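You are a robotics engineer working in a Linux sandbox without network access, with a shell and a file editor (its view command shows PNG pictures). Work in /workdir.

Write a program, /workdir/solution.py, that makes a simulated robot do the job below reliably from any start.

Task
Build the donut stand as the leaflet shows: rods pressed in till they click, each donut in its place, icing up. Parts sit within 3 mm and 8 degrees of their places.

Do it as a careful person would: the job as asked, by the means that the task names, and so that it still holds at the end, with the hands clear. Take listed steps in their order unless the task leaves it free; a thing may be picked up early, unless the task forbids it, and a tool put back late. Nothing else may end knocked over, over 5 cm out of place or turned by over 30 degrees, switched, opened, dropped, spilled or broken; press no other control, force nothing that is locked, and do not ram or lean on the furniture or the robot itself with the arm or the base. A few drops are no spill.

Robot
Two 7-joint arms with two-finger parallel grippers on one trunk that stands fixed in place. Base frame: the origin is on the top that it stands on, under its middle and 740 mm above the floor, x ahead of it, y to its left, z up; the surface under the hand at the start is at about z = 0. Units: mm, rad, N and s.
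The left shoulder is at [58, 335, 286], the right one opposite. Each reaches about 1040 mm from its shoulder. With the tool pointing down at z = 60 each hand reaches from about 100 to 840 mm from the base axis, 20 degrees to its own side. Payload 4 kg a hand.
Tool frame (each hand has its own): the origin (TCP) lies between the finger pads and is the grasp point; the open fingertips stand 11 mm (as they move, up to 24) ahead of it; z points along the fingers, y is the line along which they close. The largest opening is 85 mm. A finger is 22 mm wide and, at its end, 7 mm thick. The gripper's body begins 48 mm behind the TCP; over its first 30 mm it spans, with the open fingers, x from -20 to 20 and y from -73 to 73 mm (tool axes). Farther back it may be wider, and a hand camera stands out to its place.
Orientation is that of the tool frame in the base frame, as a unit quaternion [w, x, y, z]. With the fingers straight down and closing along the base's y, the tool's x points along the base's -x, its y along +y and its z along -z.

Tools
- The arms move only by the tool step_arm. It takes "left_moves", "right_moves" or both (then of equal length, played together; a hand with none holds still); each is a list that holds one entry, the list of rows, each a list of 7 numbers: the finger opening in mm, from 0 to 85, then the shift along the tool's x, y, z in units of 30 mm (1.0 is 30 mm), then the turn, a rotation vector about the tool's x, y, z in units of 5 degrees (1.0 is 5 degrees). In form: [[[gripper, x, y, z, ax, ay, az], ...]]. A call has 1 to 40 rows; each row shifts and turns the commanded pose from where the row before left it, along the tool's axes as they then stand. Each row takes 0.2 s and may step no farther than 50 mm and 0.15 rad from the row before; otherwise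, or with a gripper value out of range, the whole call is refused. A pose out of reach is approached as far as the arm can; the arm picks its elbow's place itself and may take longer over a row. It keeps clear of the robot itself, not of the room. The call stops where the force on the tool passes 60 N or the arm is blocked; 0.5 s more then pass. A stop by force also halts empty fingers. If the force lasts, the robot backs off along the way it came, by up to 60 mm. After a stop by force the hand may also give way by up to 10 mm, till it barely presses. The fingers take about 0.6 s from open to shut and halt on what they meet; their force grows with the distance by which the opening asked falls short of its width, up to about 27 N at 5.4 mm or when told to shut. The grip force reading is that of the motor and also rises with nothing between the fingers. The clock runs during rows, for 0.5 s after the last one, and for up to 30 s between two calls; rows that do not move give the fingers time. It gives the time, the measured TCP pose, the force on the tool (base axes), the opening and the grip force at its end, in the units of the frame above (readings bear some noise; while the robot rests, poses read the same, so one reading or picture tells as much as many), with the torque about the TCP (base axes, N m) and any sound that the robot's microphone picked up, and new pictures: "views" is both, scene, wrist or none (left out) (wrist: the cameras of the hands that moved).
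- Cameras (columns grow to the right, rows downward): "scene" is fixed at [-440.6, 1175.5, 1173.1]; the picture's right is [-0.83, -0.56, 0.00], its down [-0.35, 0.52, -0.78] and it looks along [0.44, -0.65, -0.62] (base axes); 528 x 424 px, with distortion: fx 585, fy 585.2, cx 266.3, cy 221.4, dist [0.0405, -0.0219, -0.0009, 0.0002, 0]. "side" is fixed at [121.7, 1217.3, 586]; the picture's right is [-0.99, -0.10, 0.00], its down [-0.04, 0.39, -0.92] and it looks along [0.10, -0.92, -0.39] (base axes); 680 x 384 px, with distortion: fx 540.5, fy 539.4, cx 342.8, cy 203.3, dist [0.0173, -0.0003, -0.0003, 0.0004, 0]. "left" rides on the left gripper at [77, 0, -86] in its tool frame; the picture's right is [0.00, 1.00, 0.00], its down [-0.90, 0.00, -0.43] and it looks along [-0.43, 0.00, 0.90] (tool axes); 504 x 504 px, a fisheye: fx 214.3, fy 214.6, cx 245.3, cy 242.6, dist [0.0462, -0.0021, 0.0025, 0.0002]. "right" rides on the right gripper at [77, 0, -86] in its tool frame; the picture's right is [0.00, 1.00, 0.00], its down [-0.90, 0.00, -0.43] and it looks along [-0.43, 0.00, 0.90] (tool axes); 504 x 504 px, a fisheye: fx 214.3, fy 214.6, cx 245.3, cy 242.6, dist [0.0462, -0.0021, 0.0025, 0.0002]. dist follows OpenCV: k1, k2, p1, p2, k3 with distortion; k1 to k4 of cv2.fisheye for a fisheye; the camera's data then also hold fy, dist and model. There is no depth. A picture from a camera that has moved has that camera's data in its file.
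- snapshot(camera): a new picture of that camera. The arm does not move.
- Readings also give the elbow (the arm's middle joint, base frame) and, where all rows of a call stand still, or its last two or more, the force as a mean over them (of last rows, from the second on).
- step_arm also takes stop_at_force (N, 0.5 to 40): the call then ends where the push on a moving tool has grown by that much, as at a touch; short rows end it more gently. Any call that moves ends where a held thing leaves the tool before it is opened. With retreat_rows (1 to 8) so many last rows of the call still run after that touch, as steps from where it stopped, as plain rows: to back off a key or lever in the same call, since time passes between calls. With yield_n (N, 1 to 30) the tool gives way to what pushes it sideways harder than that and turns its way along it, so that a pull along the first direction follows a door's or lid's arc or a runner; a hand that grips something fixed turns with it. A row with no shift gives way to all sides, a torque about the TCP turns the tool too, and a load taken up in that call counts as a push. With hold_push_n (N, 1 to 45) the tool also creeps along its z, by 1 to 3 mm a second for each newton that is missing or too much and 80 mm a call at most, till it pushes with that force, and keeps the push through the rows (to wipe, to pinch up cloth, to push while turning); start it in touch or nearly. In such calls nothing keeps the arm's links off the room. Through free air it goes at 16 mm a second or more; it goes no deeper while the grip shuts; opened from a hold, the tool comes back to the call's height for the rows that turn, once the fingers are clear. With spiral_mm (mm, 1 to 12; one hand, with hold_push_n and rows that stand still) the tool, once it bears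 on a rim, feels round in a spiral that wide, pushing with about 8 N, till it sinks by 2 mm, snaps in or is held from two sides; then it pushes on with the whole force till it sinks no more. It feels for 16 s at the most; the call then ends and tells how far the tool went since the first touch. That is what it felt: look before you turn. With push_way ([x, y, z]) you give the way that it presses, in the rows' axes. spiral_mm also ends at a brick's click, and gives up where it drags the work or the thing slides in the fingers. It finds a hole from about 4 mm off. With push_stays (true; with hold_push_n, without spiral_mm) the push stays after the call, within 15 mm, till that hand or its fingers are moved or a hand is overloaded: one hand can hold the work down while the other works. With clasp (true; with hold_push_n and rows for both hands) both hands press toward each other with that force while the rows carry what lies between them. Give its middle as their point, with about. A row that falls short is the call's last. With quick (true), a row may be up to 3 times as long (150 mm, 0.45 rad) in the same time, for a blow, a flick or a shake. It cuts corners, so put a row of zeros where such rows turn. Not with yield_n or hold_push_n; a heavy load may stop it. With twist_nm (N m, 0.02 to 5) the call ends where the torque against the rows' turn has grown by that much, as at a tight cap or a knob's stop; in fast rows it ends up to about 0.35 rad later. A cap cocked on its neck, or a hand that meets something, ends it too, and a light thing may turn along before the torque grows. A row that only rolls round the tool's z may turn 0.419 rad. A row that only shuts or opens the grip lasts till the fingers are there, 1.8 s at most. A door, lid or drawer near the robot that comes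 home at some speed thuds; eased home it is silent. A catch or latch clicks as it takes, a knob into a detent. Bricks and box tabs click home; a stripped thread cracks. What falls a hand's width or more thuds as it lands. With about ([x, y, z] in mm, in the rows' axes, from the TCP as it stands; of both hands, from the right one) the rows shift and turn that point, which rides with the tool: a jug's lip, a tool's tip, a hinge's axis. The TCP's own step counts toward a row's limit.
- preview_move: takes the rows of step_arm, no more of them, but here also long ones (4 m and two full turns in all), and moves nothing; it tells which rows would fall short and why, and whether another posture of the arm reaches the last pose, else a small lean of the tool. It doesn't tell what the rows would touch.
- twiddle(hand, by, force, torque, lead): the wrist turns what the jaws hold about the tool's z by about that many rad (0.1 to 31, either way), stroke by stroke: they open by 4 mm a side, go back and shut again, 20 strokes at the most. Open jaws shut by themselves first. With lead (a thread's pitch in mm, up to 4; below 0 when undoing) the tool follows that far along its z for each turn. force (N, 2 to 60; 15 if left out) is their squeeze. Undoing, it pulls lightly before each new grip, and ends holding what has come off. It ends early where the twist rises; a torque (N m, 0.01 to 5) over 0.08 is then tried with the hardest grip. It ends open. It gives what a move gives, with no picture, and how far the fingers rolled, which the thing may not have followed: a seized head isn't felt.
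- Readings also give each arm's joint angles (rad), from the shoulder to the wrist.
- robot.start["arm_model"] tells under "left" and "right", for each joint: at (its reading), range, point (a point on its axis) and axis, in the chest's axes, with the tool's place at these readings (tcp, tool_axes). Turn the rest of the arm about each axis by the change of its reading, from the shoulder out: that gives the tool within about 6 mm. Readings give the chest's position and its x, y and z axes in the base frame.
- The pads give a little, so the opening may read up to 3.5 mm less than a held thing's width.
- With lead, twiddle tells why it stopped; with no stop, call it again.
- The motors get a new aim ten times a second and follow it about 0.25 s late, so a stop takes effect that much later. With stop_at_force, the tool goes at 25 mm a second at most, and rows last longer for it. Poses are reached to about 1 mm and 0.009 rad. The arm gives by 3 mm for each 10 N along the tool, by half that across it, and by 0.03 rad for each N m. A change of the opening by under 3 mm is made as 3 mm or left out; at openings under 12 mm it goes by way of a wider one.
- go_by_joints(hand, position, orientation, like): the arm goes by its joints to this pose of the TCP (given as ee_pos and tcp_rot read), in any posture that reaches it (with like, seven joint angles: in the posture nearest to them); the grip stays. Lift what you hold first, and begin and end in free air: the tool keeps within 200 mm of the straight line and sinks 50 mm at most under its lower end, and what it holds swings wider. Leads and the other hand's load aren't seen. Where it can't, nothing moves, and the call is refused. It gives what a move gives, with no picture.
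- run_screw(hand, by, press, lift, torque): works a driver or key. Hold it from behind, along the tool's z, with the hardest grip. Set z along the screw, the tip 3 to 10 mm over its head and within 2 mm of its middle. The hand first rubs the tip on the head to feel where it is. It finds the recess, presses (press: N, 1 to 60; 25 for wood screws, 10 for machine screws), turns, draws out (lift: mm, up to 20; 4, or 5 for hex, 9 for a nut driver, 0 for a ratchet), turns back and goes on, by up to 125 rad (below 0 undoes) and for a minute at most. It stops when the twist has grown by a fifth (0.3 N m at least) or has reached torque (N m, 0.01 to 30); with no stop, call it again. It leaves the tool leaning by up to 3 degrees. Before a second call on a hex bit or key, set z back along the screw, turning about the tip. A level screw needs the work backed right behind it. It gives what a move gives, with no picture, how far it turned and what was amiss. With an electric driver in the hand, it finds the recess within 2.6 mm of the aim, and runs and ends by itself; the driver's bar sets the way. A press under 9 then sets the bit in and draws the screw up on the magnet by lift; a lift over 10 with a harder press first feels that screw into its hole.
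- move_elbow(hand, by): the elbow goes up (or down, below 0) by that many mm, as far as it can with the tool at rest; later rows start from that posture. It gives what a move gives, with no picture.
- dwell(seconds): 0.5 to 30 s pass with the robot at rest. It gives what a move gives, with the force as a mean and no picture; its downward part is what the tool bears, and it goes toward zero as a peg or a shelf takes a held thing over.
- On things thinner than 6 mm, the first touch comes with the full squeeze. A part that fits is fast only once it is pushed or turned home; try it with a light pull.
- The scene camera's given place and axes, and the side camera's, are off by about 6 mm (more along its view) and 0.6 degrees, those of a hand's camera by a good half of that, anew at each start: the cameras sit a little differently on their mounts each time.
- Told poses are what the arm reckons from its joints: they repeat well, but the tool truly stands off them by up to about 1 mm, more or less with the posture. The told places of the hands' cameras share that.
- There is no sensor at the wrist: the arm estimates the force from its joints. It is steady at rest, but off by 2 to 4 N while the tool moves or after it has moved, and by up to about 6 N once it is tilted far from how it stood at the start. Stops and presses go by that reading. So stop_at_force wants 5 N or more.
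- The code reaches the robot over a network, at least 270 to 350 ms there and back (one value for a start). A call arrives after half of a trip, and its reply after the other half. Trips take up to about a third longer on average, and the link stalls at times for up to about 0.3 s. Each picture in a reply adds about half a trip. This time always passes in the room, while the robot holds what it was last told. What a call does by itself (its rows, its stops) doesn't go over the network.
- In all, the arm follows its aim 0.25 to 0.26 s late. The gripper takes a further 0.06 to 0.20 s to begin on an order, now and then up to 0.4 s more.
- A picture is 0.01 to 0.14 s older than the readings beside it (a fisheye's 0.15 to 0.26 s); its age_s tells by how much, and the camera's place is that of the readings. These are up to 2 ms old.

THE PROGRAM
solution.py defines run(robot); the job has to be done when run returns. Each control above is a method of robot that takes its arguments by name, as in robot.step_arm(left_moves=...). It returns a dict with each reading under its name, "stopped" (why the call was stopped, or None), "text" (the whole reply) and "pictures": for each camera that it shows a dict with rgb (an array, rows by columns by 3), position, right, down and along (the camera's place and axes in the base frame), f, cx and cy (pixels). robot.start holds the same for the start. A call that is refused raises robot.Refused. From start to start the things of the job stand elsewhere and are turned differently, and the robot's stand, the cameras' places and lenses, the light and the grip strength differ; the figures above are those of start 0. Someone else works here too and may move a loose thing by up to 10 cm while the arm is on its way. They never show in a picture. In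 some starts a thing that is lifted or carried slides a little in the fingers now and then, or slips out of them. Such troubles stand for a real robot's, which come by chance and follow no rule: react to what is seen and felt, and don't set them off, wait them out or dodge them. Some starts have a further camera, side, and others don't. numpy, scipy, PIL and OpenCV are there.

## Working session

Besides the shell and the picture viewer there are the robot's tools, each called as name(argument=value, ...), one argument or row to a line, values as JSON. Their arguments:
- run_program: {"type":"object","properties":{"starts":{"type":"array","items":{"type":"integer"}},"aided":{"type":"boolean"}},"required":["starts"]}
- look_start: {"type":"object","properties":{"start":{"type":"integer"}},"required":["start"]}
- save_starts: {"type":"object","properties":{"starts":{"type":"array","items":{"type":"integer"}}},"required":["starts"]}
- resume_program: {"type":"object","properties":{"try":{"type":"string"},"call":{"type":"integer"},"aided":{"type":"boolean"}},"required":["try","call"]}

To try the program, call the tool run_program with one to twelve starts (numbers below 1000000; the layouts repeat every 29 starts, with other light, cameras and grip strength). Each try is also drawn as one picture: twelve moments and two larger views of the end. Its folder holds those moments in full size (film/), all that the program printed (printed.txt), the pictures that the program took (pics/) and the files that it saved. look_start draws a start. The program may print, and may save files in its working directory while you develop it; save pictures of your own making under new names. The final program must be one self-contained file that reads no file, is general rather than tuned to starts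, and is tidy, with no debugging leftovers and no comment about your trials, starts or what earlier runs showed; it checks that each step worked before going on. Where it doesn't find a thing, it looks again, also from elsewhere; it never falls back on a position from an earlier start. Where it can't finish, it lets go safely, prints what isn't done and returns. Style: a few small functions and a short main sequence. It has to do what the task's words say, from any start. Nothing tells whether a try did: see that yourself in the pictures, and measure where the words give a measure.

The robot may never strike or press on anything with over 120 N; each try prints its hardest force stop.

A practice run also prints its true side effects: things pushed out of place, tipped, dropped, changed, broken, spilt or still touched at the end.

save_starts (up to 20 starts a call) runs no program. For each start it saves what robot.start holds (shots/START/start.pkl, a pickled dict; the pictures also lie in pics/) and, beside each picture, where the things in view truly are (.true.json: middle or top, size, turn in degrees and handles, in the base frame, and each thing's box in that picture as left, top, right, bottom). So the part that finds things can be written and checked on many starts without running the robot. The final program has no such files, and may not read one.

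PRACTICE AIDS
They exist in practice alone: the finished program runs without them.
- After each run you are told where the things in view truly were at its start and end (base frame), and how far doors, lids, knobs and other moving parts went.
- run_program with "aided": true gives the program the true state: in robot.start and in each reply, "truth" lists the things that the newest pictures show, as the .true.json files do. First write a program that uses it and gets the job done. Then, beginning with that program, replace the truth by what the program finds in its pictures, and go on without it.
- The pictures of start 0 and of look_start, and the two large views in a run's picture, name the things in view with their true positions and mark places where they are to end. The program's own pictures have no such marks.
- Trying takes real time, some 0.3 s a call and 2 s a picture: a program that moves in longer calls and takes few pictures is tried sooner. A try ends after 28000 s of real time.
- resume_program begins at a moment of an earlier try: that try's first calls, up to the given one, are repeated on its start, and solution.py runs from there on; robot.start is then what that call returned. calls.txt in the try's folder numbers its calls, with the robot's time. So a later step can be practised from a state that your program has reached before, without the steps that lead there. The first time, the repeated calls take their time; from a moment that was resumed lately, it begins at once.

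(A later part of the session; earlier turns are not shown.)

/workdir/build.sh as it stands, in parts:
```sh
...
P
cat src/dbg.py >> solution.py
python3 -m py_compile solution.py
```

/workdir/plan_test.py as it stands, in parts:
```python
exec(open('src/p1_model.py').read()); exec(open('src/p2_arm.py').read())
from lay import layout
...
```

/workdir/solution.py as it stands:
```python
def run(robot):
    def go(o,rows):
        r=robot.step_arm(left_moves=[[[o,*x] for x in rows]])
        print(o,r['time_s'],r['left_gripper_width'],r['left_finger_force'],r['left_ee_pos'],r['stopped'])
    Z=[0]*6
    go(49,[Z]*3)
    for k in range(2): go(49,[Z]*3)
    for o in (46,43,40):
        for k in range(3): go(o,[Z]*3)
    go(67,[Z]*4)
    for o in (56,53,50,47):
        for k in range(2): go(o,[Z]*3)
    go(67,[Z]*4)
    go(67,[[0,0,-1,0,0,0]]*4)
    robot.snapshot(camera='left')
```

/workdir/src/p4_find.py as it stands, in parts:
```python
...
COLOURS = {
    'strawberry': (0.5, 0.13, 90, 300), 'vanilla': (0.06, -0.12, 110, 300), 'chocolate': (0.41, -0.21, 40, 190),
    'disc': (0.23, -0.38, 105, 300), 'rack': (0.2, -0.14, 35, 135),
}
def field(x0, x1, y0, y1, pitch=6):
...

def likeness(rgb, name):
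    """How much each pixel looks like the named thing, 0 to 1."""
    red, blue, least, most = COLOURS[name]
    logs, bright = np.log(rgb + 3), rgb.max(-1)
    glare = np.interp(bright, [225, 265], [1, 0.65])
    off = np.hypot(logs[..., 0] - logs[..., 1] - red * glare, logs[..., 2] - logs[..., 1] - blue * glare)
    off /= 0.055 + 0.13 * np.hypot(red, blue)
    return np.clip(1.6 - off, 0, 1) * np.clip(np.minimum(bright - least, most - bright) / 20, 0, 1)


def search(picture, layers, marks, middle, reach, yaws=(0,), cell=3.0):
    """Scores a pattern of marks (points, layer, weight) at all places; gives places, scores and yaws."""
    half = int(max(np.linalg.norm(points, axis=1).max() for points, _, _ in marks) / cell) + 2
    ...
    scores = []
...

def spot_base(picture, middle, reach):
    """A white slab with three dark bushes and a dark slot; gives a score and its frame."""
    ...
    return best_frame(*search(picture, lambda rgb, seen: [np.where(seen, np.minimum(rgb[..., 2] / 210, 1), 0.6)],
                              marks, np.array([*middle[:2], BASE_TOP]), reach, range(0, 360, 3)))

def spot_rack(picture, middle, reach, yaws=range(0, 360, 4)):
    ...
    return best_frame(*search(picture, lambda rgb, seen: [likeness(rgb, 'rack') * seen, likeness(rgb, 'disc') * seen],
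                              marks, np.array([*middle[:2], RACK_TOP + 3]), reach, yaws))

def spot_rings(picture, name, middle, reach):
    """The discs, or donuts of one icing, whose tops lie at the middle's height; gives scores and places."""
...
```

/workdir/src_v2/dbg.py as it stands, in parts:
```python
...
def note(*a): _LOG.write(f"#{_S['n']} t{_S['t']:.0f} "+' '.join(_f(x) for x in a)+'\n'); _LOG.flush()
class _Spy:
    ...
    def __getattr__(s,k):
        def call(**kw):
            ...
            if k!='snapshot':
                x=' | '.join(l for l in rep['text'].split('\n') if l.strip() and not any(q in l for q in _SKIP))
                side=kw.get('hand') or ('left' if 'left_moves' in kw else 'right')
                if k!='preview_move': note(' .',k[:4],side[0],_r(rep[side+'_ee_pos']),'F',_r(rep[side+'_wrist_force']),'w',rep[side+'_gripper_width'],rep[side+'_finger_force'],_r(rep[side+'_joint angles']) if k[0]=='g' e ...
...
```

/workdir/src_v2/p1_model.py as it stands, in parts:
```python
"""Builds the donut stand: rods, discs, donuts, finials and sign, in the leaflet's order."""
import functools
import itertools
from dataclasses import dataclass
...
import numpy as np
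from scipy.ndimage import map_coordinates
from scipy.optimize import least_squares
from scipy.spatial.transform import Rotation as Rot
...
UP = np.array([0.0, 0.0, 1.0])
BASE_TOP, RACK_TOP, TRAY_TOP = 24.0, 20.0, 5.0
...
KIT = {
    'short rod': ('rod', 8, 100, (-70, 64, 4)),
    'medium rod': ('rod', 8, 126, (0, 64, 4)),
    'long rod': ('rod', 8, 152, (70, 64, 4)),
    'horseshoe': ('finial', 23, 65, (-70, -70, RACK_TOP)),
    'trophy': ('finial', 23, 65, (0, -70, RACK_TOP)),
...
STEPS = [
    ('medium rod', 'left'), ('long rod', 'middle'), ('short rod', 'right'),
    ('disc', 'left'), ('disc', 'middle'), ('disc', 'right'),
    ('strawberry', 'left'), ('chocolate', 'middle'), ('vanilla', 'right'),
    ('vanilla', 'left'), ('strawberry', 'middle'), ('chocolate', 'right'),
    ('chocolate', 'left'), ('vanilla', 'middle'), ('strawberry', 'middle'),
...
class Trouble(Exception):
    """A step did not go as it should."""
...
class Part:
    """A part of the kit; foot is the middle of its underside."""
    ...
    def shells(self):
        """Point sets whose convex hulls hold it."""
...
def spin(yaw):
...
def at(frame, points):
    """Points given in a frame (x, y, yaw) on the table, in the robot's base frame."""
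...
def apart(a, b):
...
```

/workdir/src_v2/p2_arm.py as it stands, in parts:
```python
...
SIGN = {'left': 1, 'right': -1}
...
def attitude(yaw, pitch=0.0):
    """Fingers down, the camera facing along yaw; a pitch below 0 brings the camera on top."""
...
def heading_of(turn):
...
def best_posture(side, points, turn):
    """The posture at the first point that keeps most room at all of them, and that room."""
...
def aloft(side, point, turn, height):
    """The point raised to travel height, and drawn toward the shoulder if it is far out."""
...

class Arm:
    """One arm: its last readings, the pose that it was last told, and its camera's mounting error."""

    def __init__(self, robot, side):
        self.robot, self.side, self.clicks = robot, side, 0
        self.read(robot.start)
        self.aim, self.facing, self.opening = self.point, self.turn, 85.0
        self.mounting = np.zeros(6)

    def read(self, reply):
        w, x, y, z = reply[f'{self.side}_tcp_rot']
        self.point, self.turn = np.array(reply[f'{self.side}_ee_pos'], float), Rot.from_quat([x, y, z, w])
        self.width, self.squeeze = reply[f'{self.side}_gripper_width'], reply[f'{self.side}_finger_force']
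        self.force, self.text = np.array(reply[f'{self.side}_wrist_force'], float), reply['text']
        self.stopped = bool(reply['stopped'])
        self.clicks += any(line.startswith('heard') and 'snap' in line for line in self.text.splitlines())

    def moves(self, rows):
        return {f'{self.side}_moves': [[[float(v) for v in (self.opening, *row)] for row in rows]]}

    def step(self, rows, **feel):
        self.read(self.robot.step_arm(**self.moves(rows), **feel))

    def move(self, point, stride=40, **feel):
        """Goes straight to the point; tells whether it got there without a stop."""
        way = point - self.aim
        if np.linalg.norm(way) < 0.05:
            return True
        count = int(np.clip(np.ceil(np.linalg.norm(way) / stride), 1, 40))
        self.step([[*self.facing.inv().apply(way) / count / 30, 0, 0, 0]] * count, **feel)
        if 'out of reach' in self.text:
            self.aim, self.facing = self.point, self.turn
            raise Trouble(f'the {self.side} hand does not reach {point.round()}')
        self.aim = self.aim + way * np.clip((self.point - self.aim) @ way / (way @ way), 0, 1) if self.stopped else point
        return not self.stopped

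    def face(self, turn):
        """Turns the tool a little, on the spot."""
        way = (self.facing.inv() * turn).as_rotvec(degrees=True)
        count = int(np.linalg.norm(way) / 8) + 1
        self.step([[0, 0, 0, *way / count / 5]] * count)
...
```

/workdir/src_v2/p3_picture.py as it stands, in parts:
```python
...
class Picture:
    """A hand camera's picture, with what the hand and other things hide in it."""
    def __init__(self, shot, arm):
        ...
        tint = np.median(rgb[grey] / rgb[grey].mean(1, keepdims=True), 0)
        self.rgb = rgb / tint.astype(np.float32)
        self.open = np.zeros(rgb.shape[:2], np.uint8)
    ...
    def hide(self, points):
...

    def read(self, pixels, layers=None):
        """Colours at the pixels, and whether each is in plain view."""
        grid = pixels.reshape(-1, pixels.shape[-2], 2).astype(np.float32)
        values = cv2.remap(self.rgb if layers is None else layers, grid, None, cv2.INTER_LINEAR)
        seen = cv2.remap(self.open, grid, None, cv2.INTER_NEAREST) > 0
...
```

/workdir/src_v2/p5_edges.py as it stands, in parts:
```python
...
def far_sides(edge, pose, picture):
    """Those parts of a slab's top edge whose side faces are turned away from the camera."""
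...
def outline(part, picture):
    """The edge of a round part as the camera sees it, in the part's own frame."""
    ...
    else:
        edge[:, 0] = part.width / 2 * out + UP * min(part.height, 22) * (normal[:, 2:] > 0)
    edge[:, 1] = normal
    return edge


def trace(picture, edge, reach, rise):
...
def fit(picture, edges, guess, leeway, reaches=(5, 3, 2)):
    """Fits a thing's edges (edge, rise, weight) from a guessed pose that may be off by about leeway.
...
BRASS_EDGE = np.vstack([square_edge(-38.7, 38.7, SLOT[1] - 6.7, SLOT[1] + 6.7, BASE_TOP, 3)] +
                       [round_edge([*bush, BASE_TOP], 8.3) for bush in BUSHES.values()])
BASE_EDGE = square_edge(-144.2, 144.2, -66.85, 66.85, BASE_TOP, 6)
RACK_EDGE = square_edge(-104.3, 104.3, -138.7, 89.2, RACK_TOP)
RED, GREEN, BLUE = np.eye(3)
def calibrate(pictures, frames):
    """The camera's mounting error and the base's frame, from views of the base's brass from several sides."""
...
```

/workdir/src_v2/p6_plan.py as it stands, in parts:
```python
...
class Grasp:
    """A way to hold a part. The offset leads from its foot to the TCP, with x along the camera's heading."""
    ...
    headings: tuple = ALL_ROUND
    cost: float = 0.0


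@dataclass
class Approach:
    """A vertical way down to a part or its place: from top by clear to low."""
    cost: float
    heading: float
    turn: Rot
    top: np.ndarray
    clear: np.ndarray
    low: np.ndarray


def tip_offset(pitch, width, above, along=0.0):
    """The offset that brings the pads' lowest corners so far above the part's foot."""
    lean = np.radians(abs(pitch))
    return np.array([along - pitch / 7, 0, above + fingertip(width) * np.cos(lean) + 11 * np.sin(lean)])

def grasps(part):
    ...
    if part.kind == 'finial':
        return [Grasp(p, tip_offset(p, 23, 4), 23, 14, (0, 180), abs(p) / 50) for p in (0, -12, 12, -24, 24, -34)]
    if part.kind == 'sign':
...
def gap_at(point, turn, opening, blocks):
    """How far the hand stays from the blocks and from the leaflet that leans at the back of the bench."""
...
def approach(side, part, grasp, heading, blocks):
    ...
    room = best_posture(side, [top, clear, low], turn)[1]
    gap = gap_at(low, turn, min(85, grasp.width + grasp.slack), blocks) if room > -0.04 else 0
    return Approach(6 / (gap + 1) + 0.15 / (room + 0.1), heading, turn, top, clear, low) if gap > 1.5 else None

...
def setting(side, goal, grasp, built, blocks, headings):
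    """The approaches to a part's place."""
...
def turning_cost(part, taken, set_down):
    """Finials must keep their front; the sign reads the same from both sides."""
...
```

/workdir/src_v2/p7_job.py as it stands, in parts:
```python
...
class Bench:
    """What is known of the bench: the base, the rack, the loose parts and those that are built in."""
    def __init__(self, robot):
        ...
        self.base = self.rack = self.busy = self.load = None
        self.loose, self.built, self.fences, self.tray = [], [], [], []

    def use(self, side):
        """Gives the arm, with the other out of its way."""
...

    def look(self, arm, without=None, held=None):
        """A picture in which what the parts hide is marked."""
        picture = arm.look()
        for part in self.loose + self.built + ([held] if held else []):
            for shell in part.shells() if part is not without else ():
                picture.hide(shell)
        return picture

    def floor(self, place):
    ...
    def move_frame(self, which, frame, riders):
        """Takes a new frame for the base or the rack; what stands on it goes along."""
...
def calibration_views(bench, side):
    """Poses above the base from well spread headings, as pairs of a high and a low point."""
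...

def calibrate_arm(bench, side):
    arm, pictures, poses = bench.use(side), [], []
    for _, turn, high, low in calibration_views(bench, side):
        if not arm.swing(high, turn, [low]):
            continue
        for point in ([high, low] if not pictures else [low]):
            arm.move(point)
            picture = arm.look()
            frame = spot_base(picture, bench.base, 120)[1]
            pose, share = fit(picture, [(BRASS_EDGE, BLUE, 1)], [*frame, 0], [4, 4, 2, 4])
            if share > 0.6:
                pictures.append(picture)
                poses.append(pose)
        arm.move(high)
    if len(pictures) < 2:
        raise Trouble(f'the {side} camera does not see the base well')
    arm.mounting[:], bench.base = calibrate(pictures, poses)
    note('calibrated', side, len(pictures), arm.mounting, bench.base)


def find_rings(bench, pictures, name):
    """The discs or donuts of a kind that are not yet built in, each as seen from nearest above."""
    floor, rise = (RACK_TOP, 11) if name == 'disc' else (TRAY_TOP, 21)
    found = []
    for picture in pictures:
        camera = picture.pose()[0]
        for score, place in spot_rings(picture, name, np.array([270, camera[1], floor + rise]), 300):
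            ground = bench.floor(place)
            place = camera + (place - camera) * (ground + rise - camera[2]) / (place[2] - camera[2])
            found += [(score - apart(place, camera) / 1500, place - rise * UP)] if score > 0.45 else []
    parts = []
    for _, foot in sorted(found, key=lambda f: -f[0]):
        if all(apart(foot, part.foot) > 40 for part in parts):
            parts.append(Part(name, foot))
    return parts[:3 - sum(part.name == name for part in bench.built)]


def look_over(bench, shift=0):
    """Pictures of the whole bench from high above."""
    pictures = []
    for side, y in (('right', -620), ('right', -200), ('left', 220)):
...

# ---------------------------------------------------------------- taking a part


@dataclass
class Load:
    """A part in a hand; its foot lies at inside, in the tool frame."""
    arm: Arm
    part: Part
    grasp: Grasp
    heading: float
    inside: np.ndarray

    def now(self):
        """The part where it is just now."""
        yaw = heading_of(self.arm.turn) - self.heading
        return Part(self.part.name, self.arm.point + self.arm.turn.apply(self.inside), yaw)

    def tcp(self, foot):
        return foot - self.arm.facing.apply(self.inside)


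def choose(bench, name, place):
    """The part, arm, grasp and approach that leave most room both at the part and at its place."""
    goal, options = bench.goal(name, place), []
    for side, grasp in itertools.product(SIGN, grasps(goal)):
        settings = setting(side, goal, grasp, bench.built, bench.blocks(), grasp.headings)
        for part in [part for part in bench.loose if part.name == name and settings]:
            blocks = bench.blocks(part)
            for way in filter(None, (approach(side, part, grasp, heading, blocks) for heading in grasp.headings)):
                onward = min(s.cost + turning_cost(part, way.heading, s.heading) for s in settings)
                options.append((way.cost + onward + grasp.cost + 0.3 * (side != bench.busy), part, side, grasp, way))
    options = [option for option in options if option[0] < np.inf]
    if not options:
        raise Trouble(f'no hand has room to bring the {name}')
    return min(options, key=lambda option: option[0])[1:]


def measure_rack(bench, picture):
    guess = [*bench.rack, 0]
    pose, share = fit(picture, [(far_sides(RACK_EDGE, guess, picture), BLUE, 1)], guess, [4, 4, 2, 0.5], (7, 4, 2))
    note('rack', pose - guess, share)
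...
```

```bash
cd /workdir && python3 - <<'E'
s=open('/workdir/src/p4_find.py').read()
a=s.index('def likeness'); b=s.index('def search')
s=s[:a]+'''def likeness(rgb, name):
    """How much each pixel looks like the named thing, 0 to 1; glare may have paled its colour."""
    *hue, least, most = COLOURS[name]
    logs, bright, hue = np.log(rgb + 3), rgb.max(-1), np.array(hue)
    colour = logs[..., ::2] - logs[..., 1:2]
    depth = np.clip(colour @ hue / (hue @ hue), np.interp(bright, [225, 265], [1, 0.65]), 1)
    off = np.linalg.norm(colour - depth[..., None] * hue, axis=-1) / (0.055 + 0.13 * np.linalg.norm(hue))
    return np.clip(1.6 - off, 0, 1) * np.clip(np.minimum(bright - least, most - bright) / 20, 0, 1)


'''+s[b:]
open('/workdir/src/p4_find.py','w').write(s)
E
python3 t6.py 020_start4 020_start2 020_start5 020_start3 2>&1 | tail -14
```

```text
('chocolate', 'true') 102 [0.56 0.63 0.7  0.75 0.83]
('disc', 'false') 56 [0.3  0.3  0.32 0.37 0.42]
('disc', 'true') 65 [0.55 0.71 0.84 0.88 0.9 ]
('strawberry', 'false') 1 [0.3 0.3 0.3 0.3 0.3]
('strawberry', 'true') 99 [0.75 0.81 0.85 0.89 0.93]
('vanilla', 'false') 9 [0.3  0.3  0.33 0.36 0.37]
('vanilla', 'true') 84 [0.54 0.82 0.9  0.94 0.96]
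```

```bash
cd /workdir && python3 - <<'E'
s=open('src/p2_arm.py').read()
a=s.index('class Arm:')
s=s[:a]+'''class Arm:
    """One arm: its last readings, the pose that it was last told, and its camera's mounting error."""

    def __init__(self, robot, side):
        self.robot, self.side, self.clicks, self.loaded = robot, side, 0, False
        self.read(robot.start)
        self.aim, self.facing, self.opening = self.point, self.turn, 85.0
        self.mounting = np.zeros(6)

    def read(self, reply):
        w, x, y, z = reply[f'{self.side}_tcp_rot']
        self.point, self.turn = np.array(reply[f'{self.side}_ee_pos'], float), Rot.from_quat([x, y, z, w])
        self.width, self.squeeze = reply[f'{self.side}_gripper_width'], reply[f'{self.side}_finger_force']
        self.force = np.array(reply[f'{self.side}_wrist_force'], float)
        self.clicks += any(line.startswith('heard') and 'snap' in line for line in reply['text'].splitlines())

    def rest(self):
        self.read(self.robot.dwell(seconds=0.8))

    def holds(self):
        """Whether the fingers bear on something; a doubtful reading is taken again at rest."""
        for _ in range(3):
            if self.width > 3 and self.squeeze > 1:
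                return True
            self.rest()
        return False

    def settle(self, reply, point, turn):
        """Notes where a call toward a pose has left the hand, and that its load is still there; gives any stop."""
        self.read(reply)
        way, stop = point - self.aim, reply['stopped'] or 'out of reach' * ('out of reach' in reply['text'])
        if "row's line" in stop:
            point = self.aim + way * np.clip((self.point - self.aim) @ way / (way @ way), 0, 1)
        elif stop:
            point, turn = self.point, self.turn
        self.aim, self.facing = point, turn
        if self.loaded and not self.holds():
            self.loaded = False
            raise Trouble('it slipped out of the fingers')
        return stop

    def moves(self, rows):
        return {f'{self.side}_moves': [[[float(v) for v in (self.opening, *row)] for row in rows]]}

    def step(self, rows, point, turn, **feel):
        return self.settle(self.robot.step_arm(**self.moves(rows), **feel), point, turn)

    def move(self, point, stride=40, **feel):
        """Goes straight to the point; tells whether it got there, rather than to a touch that was asked for."""
        for _ in range(4):
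            way = self.facing.inv().apply(point - self.aim)
            count = int(np.clip(np.ceil(np.linalg.norm(way) / stride), 1, 40))
            stop = self.step([[*way / count / 30, 0, 0, 0]] * count, point, self.facing, **feel)
            if 'left the tool' not in stop:
                break
        if stop and "row's line" not in stop:
            raise Trouble(f'the {self.side} hand did not get to {point.round()} ({stop})')
        return not stop

    def face(self, turn):
        """Turns the tool a little, on the spot."""
        way = (self.facing.inv() * turn).as_rotvec(degrees=True)
        count = int(np.linalg.norm(way) / 8) + 1
        self.step([[0, 0, 0, *way / count / 5]] * count, self.aim, turn)

    def grip(self, opening):
        self.opening, self.loaded = opening, False
        self.step([[0] * 6] * 3, self.aim, self.facing)

    def swing(self, point, turn, onward=(), choosy=True):
        """Goes through free air by the joints, into a posture that also suits the onward points."""
        x, y, z, w = turn.as_quat().tolist()
        wish = {'like': [float(q) for q in best_posture(self.side, [point, *onward], turn)[0]]} if choosy else {}
        try:
            reply = self.robot.go_by_joints(hand=self.side, position=point.tolist(), orientation=[w, x, y, z], **wish)
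        except self.robot.Refused:
            return False
        return not self.settle(reply, point, turn)

    def glide(self, point, turn, onward=()):
        """Goes straight through free air, turning whichever way round keeps the onward points in reach too."""
        short = (heading_of(turn) - heading_of(self.facing) + 180) % 360 - 180
        for yaw in (short, short - np.copysign(360, short)):
            lean = ((spin(yaw) * self.facing).inv() * turn).as_rotvec(degrees=True)
            count = int(max(np.linalg.norm(point - self.aim) / 45, (abs(yaw) + np.linalg.norm(lean)) / 8)) + 1
            poses = [(self.aim + s * (point - self.aim), spin(s * yaw) * self.facing * Rot.from_rotvec(s * lean, True))
                     for s in np.linspace(0, 1, count + 1)] + [(p, turn) for p in onward]
            rows = [[*r.inv().apply(q - p) / 30, *(r.inv() * t).as_rotvec(True) / 5]
                    for (p, r), (q, t) in zip(poses, poses[1:])]
            if len(rows) <= 40 and 'every row is in reach' in self.robot.preview_move(**self.moves(rows))['text']:
                return not np.any(np.round(rows[0], 3)) or not self.step(rows[:count], point, turn)
        return False

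    def jump(self, point, turn, onward=()):
        """Gets to a pose from which the onward points are in reach, if need be by a detour; tells whether it did."""
        goal = point, turn, onward
        self.swing(*goal)
        if self.glide(*goal):
            return True
        front = np.array([420.0, 280.0 * SIGN[self.side], 380.0]), attitude(180)
        if not self.swing(*front):
            self.glide(*front)
        return self.glide(*goal) or any(self.swing(*goal, choosy) and self.glide(*goal) for choosy in (True, False))

    def rise(self):
        """Goes up to where the hand is above everything."""
        if self.aim[2] < 220:
            self.move(np.array([*self.aim[:2], 220]))
        self.move(aloft(self.side, self.aim, self.facing, 290))

    def park(self):
        spot = np.array([150.0, 820.0 * SIGN[self.side], 350.0])
        if np.linalg.norm(self.point - spot) > 20:
            self.jump(spot, attitude(-110 * SIGN[self.side]))

    def look(self):
        return Picture(self.robot.snapshot(camera=self.side)['pictures'][self.side], self)


'''
open('src/p2_arm.py','w').write(s)

s=open('src/p1_model.py').read()
s=s.replace("from scipy.ndimage import map_coordinates\n","").replace("import functools\n","import collections\nimport functools\n")
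open('src/p1_model.py','w').write(s)

s=open('src/p6_plan.py').read()
s=s.replace("""        return [Grasp(p, tip_offset(p, 23, 4), 23, 14, (0, 180), abs(p) / 50) for p in (0, -12, 12, -24, 24, -34)]""",
"""        flats = (11.25, 168.75, 191.25, 348.75)
        return [Grasp(p, tip_offset(p, 23, 4), 23, 14, flats, abs(p) / 50) for p in (0, -12, 12, -24, 24, -34)]""")
s=s.replace("""    gap = gap_at(low, turn, min(85, grasp.width + grasp.slack), blocks) if room > -0.04 else 0
""","""    other_arm = (85, -480 * SIGN[side], 0, 10, 150, 75, 2000)
    gap = gap_at(low, turn, grasp.opening, [*blocks, other_arm]) if room > -0.04 else 0
""")
s=s.replace("""    cost: float = 0.0


@dataclass
class Approach""","""    cost: float = 0.0

    @property
    def opening(self):
        return min(85, self.width + self.slack)


@dataclass
class Approach""")
s=s.replace("""    low: np.ndarray

""","""    low: np.ndarray

    def reached_by(self, arm):
        \"\"\"Brings the hand to clear, if it can go on from there.\"\"\"
        return arm.jump(self.top, self.turn, [self.clear, self.low]) and arm.move(self.clear)

""",1)
open('src/p6_plan.py','w').write(s)

s=open('src/p5_edges.py').read()
s=s.replace("""    else:
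        edge[:, 0] = part.width / 2 * out + UP * min(part.height, 22) * (normal[:, 2:] > 0)
    edge[:, 1] = normal
    return edge
""","""    elif part.kind == 'rod':
        edge[:, 0] = 3.3 * out
    else:
        edge[:, 0] = part.width / 2 * out + UP * min(part.height, 22) * (normal[:, 2:] > 0)
    edge[:, 1] = normal
    return edge[normal[:, 2] < 0] if part.kind == 'rod' else edge
""")
open('src/p5_edges.py','w').write(s)

s=open('src/p7_job.py').read()
a=s.index('def calibrate_arm'); 
head=s[:a]
head=head.replace("""        self.loose, self.built, self.fences, self.tray = [], [], [], []
""","""        self.loose, self.built, self.fences, self.tray = [], [], [], []
        self.setbacks = collections.Counter()
""").replace("""    def look(self, arm, without=None, held=None):
        \"\"\"A picture in which what the parts hide is marked.\"\"\"
        picture = arm.look()
        for part in self.loose + self.built + ([held] if held else []):
            for shell in part.shells() if part is not without else ():
                picture.hide(shell)
        return picture
""","""    def look(self, arm, without=None):
        \"\"\"A picture in which what the parts hide is marked.\"\"\"
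        return arm.look().behind(part for part in self.loose + self.built if part is not without)
""")
open('src/p7_job.py','w').write(head+'''def calibrate_arm(bench, side):
    arm, pictures, poses = bench.use(side), [], []
    for _, turn, high, low in calibration_views(bench, side):
        if not (arm.swing(high, turn, [low]) and arm.glide(high, turn, [low])):
            continue
        for point in ([high, low] if not pictures else [low]):
            arm.move(point)
            picture = arm.look()
            frame = spot_base(picture, bench.base, 120)[1]
            pose, share = fit(picture, [(BRASS_EDGE, BLUE, 1)], [*frame, 0], [4, 4, 2, 4])
            if share > 0.6:
                pictures.append(picture)
                poses.append(pose)
        arm.move(high)
    if len(pictures) > 1:
        arm.mounting[:], bench.base = calibrate(pictures, poses)
    note('calibrated', side, len(pictures), arm.mounting, bench.base)


def look_over(bench):
    """Pictures of the whole bench from high above: each time round there are more, from other places."""
    pictures = []
    for x, shift in ((330, 0), (260, 150), (400, -150)):
        for side, y in (('right', -620), ('right', -200), ('left', 220)):
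            arm = bench.use(side)
            if arm.jump(np.array([x, y + shift, 330.0]), attitude(180)):
                pictures.append(arm.look().behind(bench.built))
        yield pictures


def clearest(spot, pictures):
    return max((spot(p, [270, p.pose()[0][1]], 260) for p in pictures), key=lambda found: found[0])


def find_rings(bench, pictures, name):
    """The discs or donuts of a kind that are not yet built in, each as seen from nearest above."""
    floor, rise = (RACK_TOP, 11) if name == 'disc' else (TRAY_TOP, 21)
    found = []
    for picture in pictures:
        camera = picture.pose()[0]
        for score, place in spot_rings(picture, name, np.array([270, camera[1], floor + rise]), 300):
            ground = bench.floor(place)
            place = camera + (place - camera) * (ground + rise - camera[2]) / (place[2] - camera[2])
            found += [(score - apart(place, camera) / 1500, place - rise * UP)] if score > 0.47 else []
    parts = []
    for _, foot in sorted(found, key=lambda f: -f[0]):
        if all(apart(foot, part.foot) > 40 for part in parts):
            parts.append(Part(name, foot))
    return parts[:3 - sum(part.name == name for part in bench.built)]


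def take_stock(bench, pictures):
    """Finds the loose parts anew; tells whether all are there."""
    done = [part.name for part in bench.built]
    bench.loose = [Part(name, at(bench.rack, place), bench.rack[2]) for name, (*_, place) in KIT.items()
                   if place and name not in done]
    for name in ('disc', 'chocolate', 'strawberry', 'vanilla'):
        bench.loose += find_rings(bench, pictures, name)
    note('stock', bench.rack, len(bench.loose) + len(bench.built))
    return len(bench.loose) + len(bench.built) == len(STEPS)


def survey(bench):
    """Finds everything from high above and calibrates both cameras on the base."""
    for arm in bench.arms.values():
        arm.rise()
    for pictures in look_over(bench):
        (base_score, bench.base), (rack_score, bench.rack) = (clearest(s, pictures) for s in (spot_base, spot_rack))
        note('survey', base_score, rack_score)
        if take_stock(bench, pictures) and base_score > 0.5 and rack_score > 0.75:
            break
    if base_score < 0.4 or rack_score < 0.6:
        raise Trouble('the base or the rack is not to be seen')
    left = max(part.foot[1] for part in bench.loose)
    right = at(bench.rack, RACK_EDGE[:, 0])[:, 1].min()
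    bench.fences = [(300, left + 295, 0, 500, 200, 0, 100), (300, right - 230, 0, 500, 200, 0, 70)]
    for side in SIGN:
        calibrate_arm(bench, side)
    bench.rack = clearest(spot_rack, pictures)[1]
    take_stock(bench, pictures)
    bench.tray = [part.foot for part in bench.loose if part.kind == 'donut']


''')
open('src/p8_hand.py','w').write('''# ---------------------------------------------------------------- taking a part


@dataclass
class Load:
    """A part in a hand, and the way by which it was taken; its foot lies at inside, in the tool frame."""
    arm: Arm
    part: Part
    grasp: Grasp
    way: Approach
    inside: np.ndarray

    def foot(self):
        return self.arm.point + self.arm.turn.apply(self.inside)

    def found_at(self, foot):
        self.inside = self.arm.turn.inv().apply(foot - self.arm.point)

    def bring(self, foot, stride=40, **feel):
        """Moves the foot to a point, from where the readings put it now."""
        return self.arm.move(self.arm.aim + foot - self.foot(), stride, **feel)


def options(bench, name, place):
    """Parts, arms, grasps and approaches, those first that leave most room at the part and at its place."""
    goal, found = bench.goal(name, place), []
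    for side, grasp in itertools.product(SIGN, grasps(goal)):
        settings = setting(side, goal, grasp, bench.built, bench.blocks(), grasp.headings)
        cost = grasp.cost + 0.3 * (side != bench.busy) + 0.5 * bench.setbacks[name, side, grasp.pitch]
        for part in [part for part in bench.loose if part.name == name and settings]:
            blocks = bench.blocks(part)
            for way in filter(None, (approach(side, part, grasp, heading, blocks) for heading in grasp.headings)):
                onward = min(s.cost + turning_cost(part, way.heading, s.heading) for s in settings)
                found.append((cost + way.cost + onward, part, side, grasp, way))
    return [option[1:] for option in sorted(found, key=lambda option: option[0]) if option[0] < np.inf]


def measure_rack(bench, picture):
    guess = [*bench.rack, 0]
    pose, share = fit(picture, [(far_sides(RACK_EDGE, guess, picture), BLUE, 1)], guess, [4, 4, 2, 0.5], (7, 4, 2))
    note('rack', pose - guess, share)
    if share < 0.5:
        raise Trouble('the rack is not where it was')
    bench.move_frame('rack', pose, [part for part in bench.loose if KIT[part.name][3]])


def measure_ring(picture, part, reach):
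    """Where a disc or donut is, within reach of where it is thought to be."""
    found = spot_rings(picture, part.name, part.foot + UP * min(part.height, 21), reach)
    if not found:
        raise Trouble('it is not where it should be')
    guess = Part(part.name, np.array([*found[0][1][:2], part.foot[2]]))
    pose, share = fit(picture, [(outline(guess, picture), None, 1)], [*guess.foot[:2], 0, guess.foot[2]],
                      [2, 2, 0.01, 0.3], (4, 2))
    note('ring', found[0][0], guess.foot - part.foot, pose[[0, 1, 3]] - part.foot, share)
    return np.array([*pose[:2], part.foot[2]]) if share > 0.4 else guess.foot


def close_on(bench, arm, part, grasp, way):
    """Lowers the open fingers round the part, shuts them and lifts it."""
    low = part.foot + spin(part.yaw + way.heading).apply(grasp.offset)
    arm.move(low + 55 * UP)
    arm.move(low + 40 * UP)
    if not arm.move(arm.aim + low - arm.point, 10, stop_at_force=7):
        raise Trouble('the fingers met something')
    if part.kind in ('disc', 'donut') and apart(measure_ring(bench.look(arm, part), part, 15), part.foot) > 4:
        raise Trouble('it is not between the fingers')
    for opening in (54, 50, 46) if part.kind == 'donut' else (0,):
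        arm.grip(opening)
    arm.rest()
    note('grip', arm.width, arm.squeeze, arm.point - low)
    if not arm.holds() or not -9 < arm.width - grasp.width < 3:
        arm.grip(grasp.opening)
        raise Trouble('the fingers missed it')
    bench.load = Load(arm, part, grasp, way, arm.turn.inv().apply(part.foot - arm.point) * [1, 0, 1])
    bench.loose.remove(part)
    arm.loaded = True
    arm.move(low + 25 * UP, 8)
    arm.move(low + way.clear - way.low)
    arm.move(way.top)


def take(bench, name, place):
    for part, side, grasp, way in options(bench, name, place)[:6]:
        note('take', name, side, grasp.pitch, grasp.width, way.heading, way.cost)
        arm = bench.use(side)
        arm.grip(grasp.opening)
        if way.reached_by(arm):
            break
    else:
        raise Trouble('it is not to be seen, or no hand has room to take it')
    arm.move(way.low + 70 * UP)
    if KIT[name][3]:
        measure_rack(bench, bench.look(arm))
        arm.face(attitude(part.yaw + way.heading, grasp.pitch))
    else:
        part.foot = measure_ring(bench.look(arm, part), part, 25)
    close_on(bench, arm, part, grasp, way)


# ---------------------------------------------------------------- setting a part

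# where to try for a hole, in turn, with x along the hand's heading
TRIES = sorted(np.vstack([[0, 0, 0], field(-2.6, 2.6, -2.6, 2.6, 1.29)]), key=lambda p: np.hypot(p[0], 1.3 * p[1]))[:22]


def measure_base(bench, picture):
    guess = [*bench.base, 0]
    edges = [(BRASS_EDGE, BLUE, 1), (far_sides(BASE_EDGE, guess, picture), -(RED + GREEN + BLUE) / 3, 0.7)]
    pose, share = fit(picture, edges, guess, [2, 2, 0.5, 1], (4, 2))
    note('base', pose - guess, share)
    if share > 0.4:
        bench.move_frame('base', pose, bench.built)


def gauge_rod(load, spot):
    """Touches a rod down on a level spot and looks at its foot, to learn how it sits in the fingers."""
    load.bring(spot + 28 * UP)
    if load.bring(spot - 8 * UP, 10, stop_at_force=6):
        raise Trouble('the rod does not touch down')
    note('touch', load.foot() - spot, load.arm.force)
    load.found_at(np.array([*load.foot()[:2], spot[2]]))
    load.bring(spot + 4 * UP)
    picture, (x, y, z) = load.arm.look(), load.foot()
    pose, share = fit(picture, [(outline(Part(load.part.name, load.foot()), picture), BLUE, 1)], [x, y, 0, z],
                      [2, 2, 0.01, 0.01], (4, 2))
    note('foot', spin(-heading_of(load.arm.turn)).apply(pose[[0, 1, 3]] - [x, y, z]), share)
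    if share > 0.5:
        load.found_at(pose[[0, 1, 3]])


def thread(load, mouth, depth, above=22):
    """Lowers the foot through the mouth; where it lands on the rim, lifts it and tries a little aside."""
    arm = load.arm
    arm.clicks = 0
    for offset in TRIES:
        spot = mouth + spin(heading_of(arm.facing)).apply(offset)
        load.bring(spot + above * UP)
        load.bring(spot - depth * UP, 5, stop_at_force=6)
        note('tried', offset, spin(-heading_of(arm.facing)).apply(load.foot() - mouth), depth, arm.force)
        if arm.clicks or load.foot()[2] < mouth[2] - 3.5:
            return
        above = load.foot()[2] - mouth[2] + 5
        arm.move(arm.aim + 5 * UP)
    raise Trouble('it does not go in')


def press_home(arm, rod):
    """Presses a rod down till it clicks; it slides up in the fingers till the palm bears on it."""
    while not arm.clicks:
        if arm.force[2] > 55 or arm.point[2] + 48 - rod.height < 0:
            raise Trouble('the rod did not click')
        arm.move(arm.aim - 3 * UP)
    note('pressed', arm.point, arm.force)
    arm.move(arm.point)


def release(bench, way):
    arm = bench.load.arm
    arm.grip(bench.load.grasp.opening)
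    bench.load = None
    arm.move(arm.aim + 15 * UP, 8)
    arm.move(np.array([*arm.aim[:2], way.clear[2]]))


def carry(bench, place):
    """Brings the load above its place; gives the way by which it is to go down."""
    load = bench.load
    ways = setting(load.arm.side, bench.goal(load.part.name, place), load.grasp, bench.built, bench.blocks(),
                   load.grasp.headings)
    costs = [way.cost + turning_cost(load.part, load.way.heading, way.heading) for way in ways]
    for k in np.argsort(costs)[:5]:
        note('set', place, ways[k].heading, costs[k])
        if costs[k] < np.inf and ways[k].reached_by(load.arm):
            return ways[k]
    raise Trouble('its place is out of reach')


def set_down(bench, place):
    load, way = bench.load, carry(bench, place)
    arm, part, goal = load.arm, load.part, bench.goal(load.part.name, place)
    rods = [rod for rod in bench.built if rod.kind == 'rod' and apart(rod.foot, goal.foot) < 10]
    level = rods[0].foot[2] + rods[0].height if rods else BASE_TOP
    load.bring(np.array([*goal.foot[:2], level + (35 if rods else 55)]))
    measure_base(bench, bench.look(arm).behind([Part(part.name, load.foot(), goal.yaw)]))
    goal = bench.goal(part.name, place)
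    mouth = np.array([*goal.foot[:2], level])
    depth = level - (way.low - load.grasp.offset)[2] + {'disc': -0.5, 'donut': -1.5}.get(part.kind, 3)
    arm.face(attitude(goal.yaw + way.heading, load.grasp.pitch))
    if part.kind == 'rod':
        gauge_rod(load, mouth + arm.facing.apply([0, 15, 0]))
        thread(load, mouth, depth, above=4)
        press_home(arm, part)
    else:
        thread(load, mouth, depth)
    release(bench, way)
    picture = arm.look()
    if part.kind in ('disc', 'donut'):
        measure_ring(picture, goal, 8)
    bench.built.append(goal)
    arm.move(way.top)


''')
open('src/p9_main.py','w').write('''# ---------------------------------------------------------------- the job


def put_back(bench):
    """Takes the load back to where it came from; failing that, lets go of it where it touches down."""
    load = bench.load
    load.arm.rise()
    try:
        if load.way.reached_by(load.arm):
            thread(load, load.part.foot + 12 * UP, 14)
    except Trouble as trouble:
        print(f'Putting the {load.part.name} back: {trouble}.')
    if load.arm.loaded:
        load.bring(load.foot() * [1, 1, 0], 10, stop_at_force=6)
    release(bench, load.way)


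def free_hand(bench):
    """Gets the working hand empty and above everything."""
    if bench.load and bench.load.arm.loaded:
        bench.setbacks[bench.load.part.name, bench.busy, bench.load.grasp.pitch] += 1
        put_back(bench)
    bench.load = None
    bench.arms[bench.busy].rise()


def look_again(bench):
    """Finds the loose parts anew, and the base and the rack if they have been moved."""
    for pictures in look_over(bench):
        for which, spot, least in (('base', spot_base, 0.5), ('rack', spot_rack, 0.55)):
            old = getattr(bench, which)
            score, frame = max((spot(p, old, 130, old[2] + np.arange(-30, 31, 2)) for p in pictures), key=lambda f: f[0])
            note('again', which, score, frame - old)
            if score > least and apart(frame, old) > 9:
                bench.move_frame(which, frame, bench.built if which == 'base' else [])
        if take_stock(bench, pictures):
            return


def do_step(bench, name, place):
    """Builds one part in; after a mishap it frees the hand, looks again and begins anew."""
    for attempt in range(5):
        try:
            if attempt:
                look_again(bench)
            take(bench, name, place)
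            set_down(bench, place)
            return
        except Trouble as trouble:
            print(f'The {name} ({place}): {trouble}.')
            note('TROUBLE', trouble)
            free_hand(bench)
    raise Trouble(f'the {name} could not be built in')


def run(robot):
    bench = Bench(robot)
    try:
        survey(bench)
        for name, place in STEPS:
            do_step(bench, name, place)
    except Trouble as trouble:
        print(f'Stopped: {trouble}. Not done:', ', '.join(f'{n} ({p})' for n, p in STEPS[len(bench.built):]))
    else:
        print('The donut stand is built.')
    for arm in bench.arms.values():
        arm.park()


''')
s=open('src/p3_picture.py').read()
s=s.replace("""    def read(self, pixels, layers=None):""","""    def behind(self, parts):
        \"\"\"Marks what the parts hide.\"\"\"
        for part in parts:
            for shell in part.shells():
                self.hide(shell)
        return self

    def read(self, pixels):""").replace("self.rgb if layers is None else layers","self.rgb")
open('src/p3_picture.py','w').write(s)
s=open('src/p4_find.py').read()
s=s.replace("def spot_base(picture, middle, reach):","def spot_base(picture, middle, reach, yaws=range(0, 360, 3)):").replace("reach, range(0, 360, 3)))","reach, yaws))")
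open('src/p4_find.py','w').write(s)
s=open('src/dbg.py').read()
s=s.replace("side=kw.get('hand') or ('left' if 'left_moves' in kw else 'right')","side=kw.get('hand') or ('left' if 'left_moves' in kw else 'right' if 'right_moves' in kw else _S['bench'].busy)")
s=s.replace("x=' | '.join(l for","x=' | '.join(l.split('; the comm')[0] for")
open('src/dbg.py','w').write(s)
E
sed -i "s/grep -v ' \\\\. step/grep -v ' \\\\. dwel\\\\| \\\\. step/" lg.sh; cat lg.sh; cat dry.py | head -50; ./build.sh - 0 0
```

```text
#!/bin/bash
# short log of the last (or given) run
cd /workdir; L=$(ls -d runs/${1:-*}* | tail -1); echo $L
grep -v ' \. dwel\| \. step\|picture\| \. go_b\| \. preview every' $L/log.txt | cut -c1-${2:-200}; grep 'heard' $L/log.txt | grep -v snap | cut -c1-200; tail -n 3 $L/log.txt | cut -c1-300; cat $L/printed.txt
# offline check of survey code on stored pictures
for _f in sorted(__import__('glob').glob('/workdir/src/p[1-7]_*.py')): exec(open(_f).read())
exec(open('/workdir/vt.py').read().replace("for _f in sorted(glob.glob('/workdir/src/p[1-5]_*.py')): exec(open(_f).read())",""))
note=print
class R: start=st(0)
b=Bench(R); D=data('014'); P=[pic(d) for d in D[:3]]
b.base=clearest(spot_base,P)[1]; take_stock(b,P)
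for p in b.loose: print(p.name,p.foot.round())
```

```bash
cd /workdir && sed -n 24,42p src/p6_plan.py && ./build.sh - 0 7 && python3 -m pyflakes solution.py 2>&1 | head; python3 -c "
import solution as s; print(len(s.TRIES),[p[:2].round(1).tolist() for p in s.TRIES])"; rm -f log.txt
```

```text
class Approach:
    """A vertical way down to a part or its place: from top by clear to low."""
    cost: float
    heading: float
    turn: Rot
    top: np.ndarray
    clear: np.ndarray
    low: np.ndarray

    def reached_by(self, arm):
        """Brings the hand to clear, if it can go on from there."""
        return arm.jump(self.top, self.turn, [self.clear, self.low]) and arm.move(self.clear)


def tip_offset(pitch, width, above, along=0.0):
    """The offset that brings the pads' lowest corners so far above the part's foot."""
    lean = np.radians(abs(pitch))
    return np.array([along - pitch / 7, 0, above + fingertip(width) * np.cos(lean) + 11 * np.sin(lean)])

python3.13: No module named pyflakes
22 [[0.0, 0.0], [0.0, 0.0], [-1.3, 0.0], [1.3, 0.0], [0.0, -1.3], [0.0, 1.3], [-1.3, -1.3], [-1.3, 1.3], [1.3, -1.3], [1.3, 1.3], [-2.6, 0.0], [2.6, 0.0], [-2.6, -1.3], [-2.6, 1.3], [2.6, -1.3], [2.6, 1.3], [0.0, -2.6], [0.0, 2.6], [-1.3, -2.6], [-1.3, 2.6], [1.3, -2.6], [1.3, 2.6]]
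```

run_program(
  starts=[7],
  aided=true,
)

```text
start 7: the program ran to its end; ended at 900 s after 450 calls; force stops 0; side effects: none; picture: runs/022_start7/film.png
truly, at the start (base frame, mm): marble base middle [253.0, 38.0, 12.0], turned 71.0 degrees; oak disc middle [351.0, -211.0, 26.0], turned -107.0 degrees; strawberry ring donut middle [320.0, 414.0, 18.0], turned -129.0 degrees; vanilla ring donut middle [399.0, 414.0, 18.0], turned -82.0 degrees; chocolate ring donut middle [241.0, 414.0, 18.0], turned -35.0 degrees; horseshoe finial middle [282.0, -195.0, 52.0], turned -107.0 degrees; oak disc middle [329.0, -282.0, 26.0], turned -107.0 degrees; chocolate ring donut middle [241.0, 335.0, 18.0], turned 153.0 degrees; strawberry ring donut middle [320.0, 335.0, 18.0], turned -160.0 degrees; vanilla ring donut middle [399.0, 335.0, 18.0], turned -113.0 degrees; strawberry ring donut middle [320.0, 256.0, 18.0], turned -66.0 degrees; trophy finial middle [262.0, -262.0, 51.0], turned -107.0 degrees; oak disc middle [307.0, -354.0, 26.0], turned -107.0 degrees; vanilla ring donut middle [399.0, 256.0, 18.0], turned 122.0 degrees; chocolate ring donut middle [241.0, 256.0, 18.0], turned 169.0 degrees; rose finial middle [241.0, -329.0, 51.0], turned -107.0 degrees
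truly, at the end (base frame, mm): marble base middle [253.0, 38.0, 12.0], turned 71.0 degrees; oak disc middle [238.0, 43.0, 30.0], turned 89.0 degrees; strawberry ring donut middle [320.0, 414.0, 18.0], turned -129.0 degrees; vanilla ring donut middle [399.0, 414.0, 18.0], turned -82.0 degrees; chocolate ring donut middle [241.0, 414.0, 18.0], turned -35.0 degrees; horseshoe finial middle [282.0, -195.0, 52.0], turned -107.0 degrees; oak disc middle [269.0, 132.0, 30.0], turned -134.0 degrees; chocolate ring donut middle [241.0, 335.0, 18.0], turned 153.0 degrees; strawberry ring donut middle [207.0, -46.0, 48.0], turned 13.0 degrees; vanilla ring donut middle [399.0, 335.0, 18.0], turned -113.0 degrees; strawberry ring donut middle [320.0, 255.0, 18.0], turned -67.0 degrees; trophy finial middle [262.0, -262.0, 51.0], turned -107.0 degrees; oak disc middle [208.0, -47.0, 30.0], turned -156.0 degrees; vanilla ring donut middle [399.0, 256.0, 18.0], turned 122.0 degrees; chocolate ring donut middle [241.0, 256.0, 18.0], turned 169.0 degrees; rose finial middle [241.0, -329.0, 51.0], turned -107.0 degrees
The disc (middle): the right hand did not get to [242.  40. 200.] (out of reach).
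The strawberry (left): the fingers missed it.
The donut stand is built.
```

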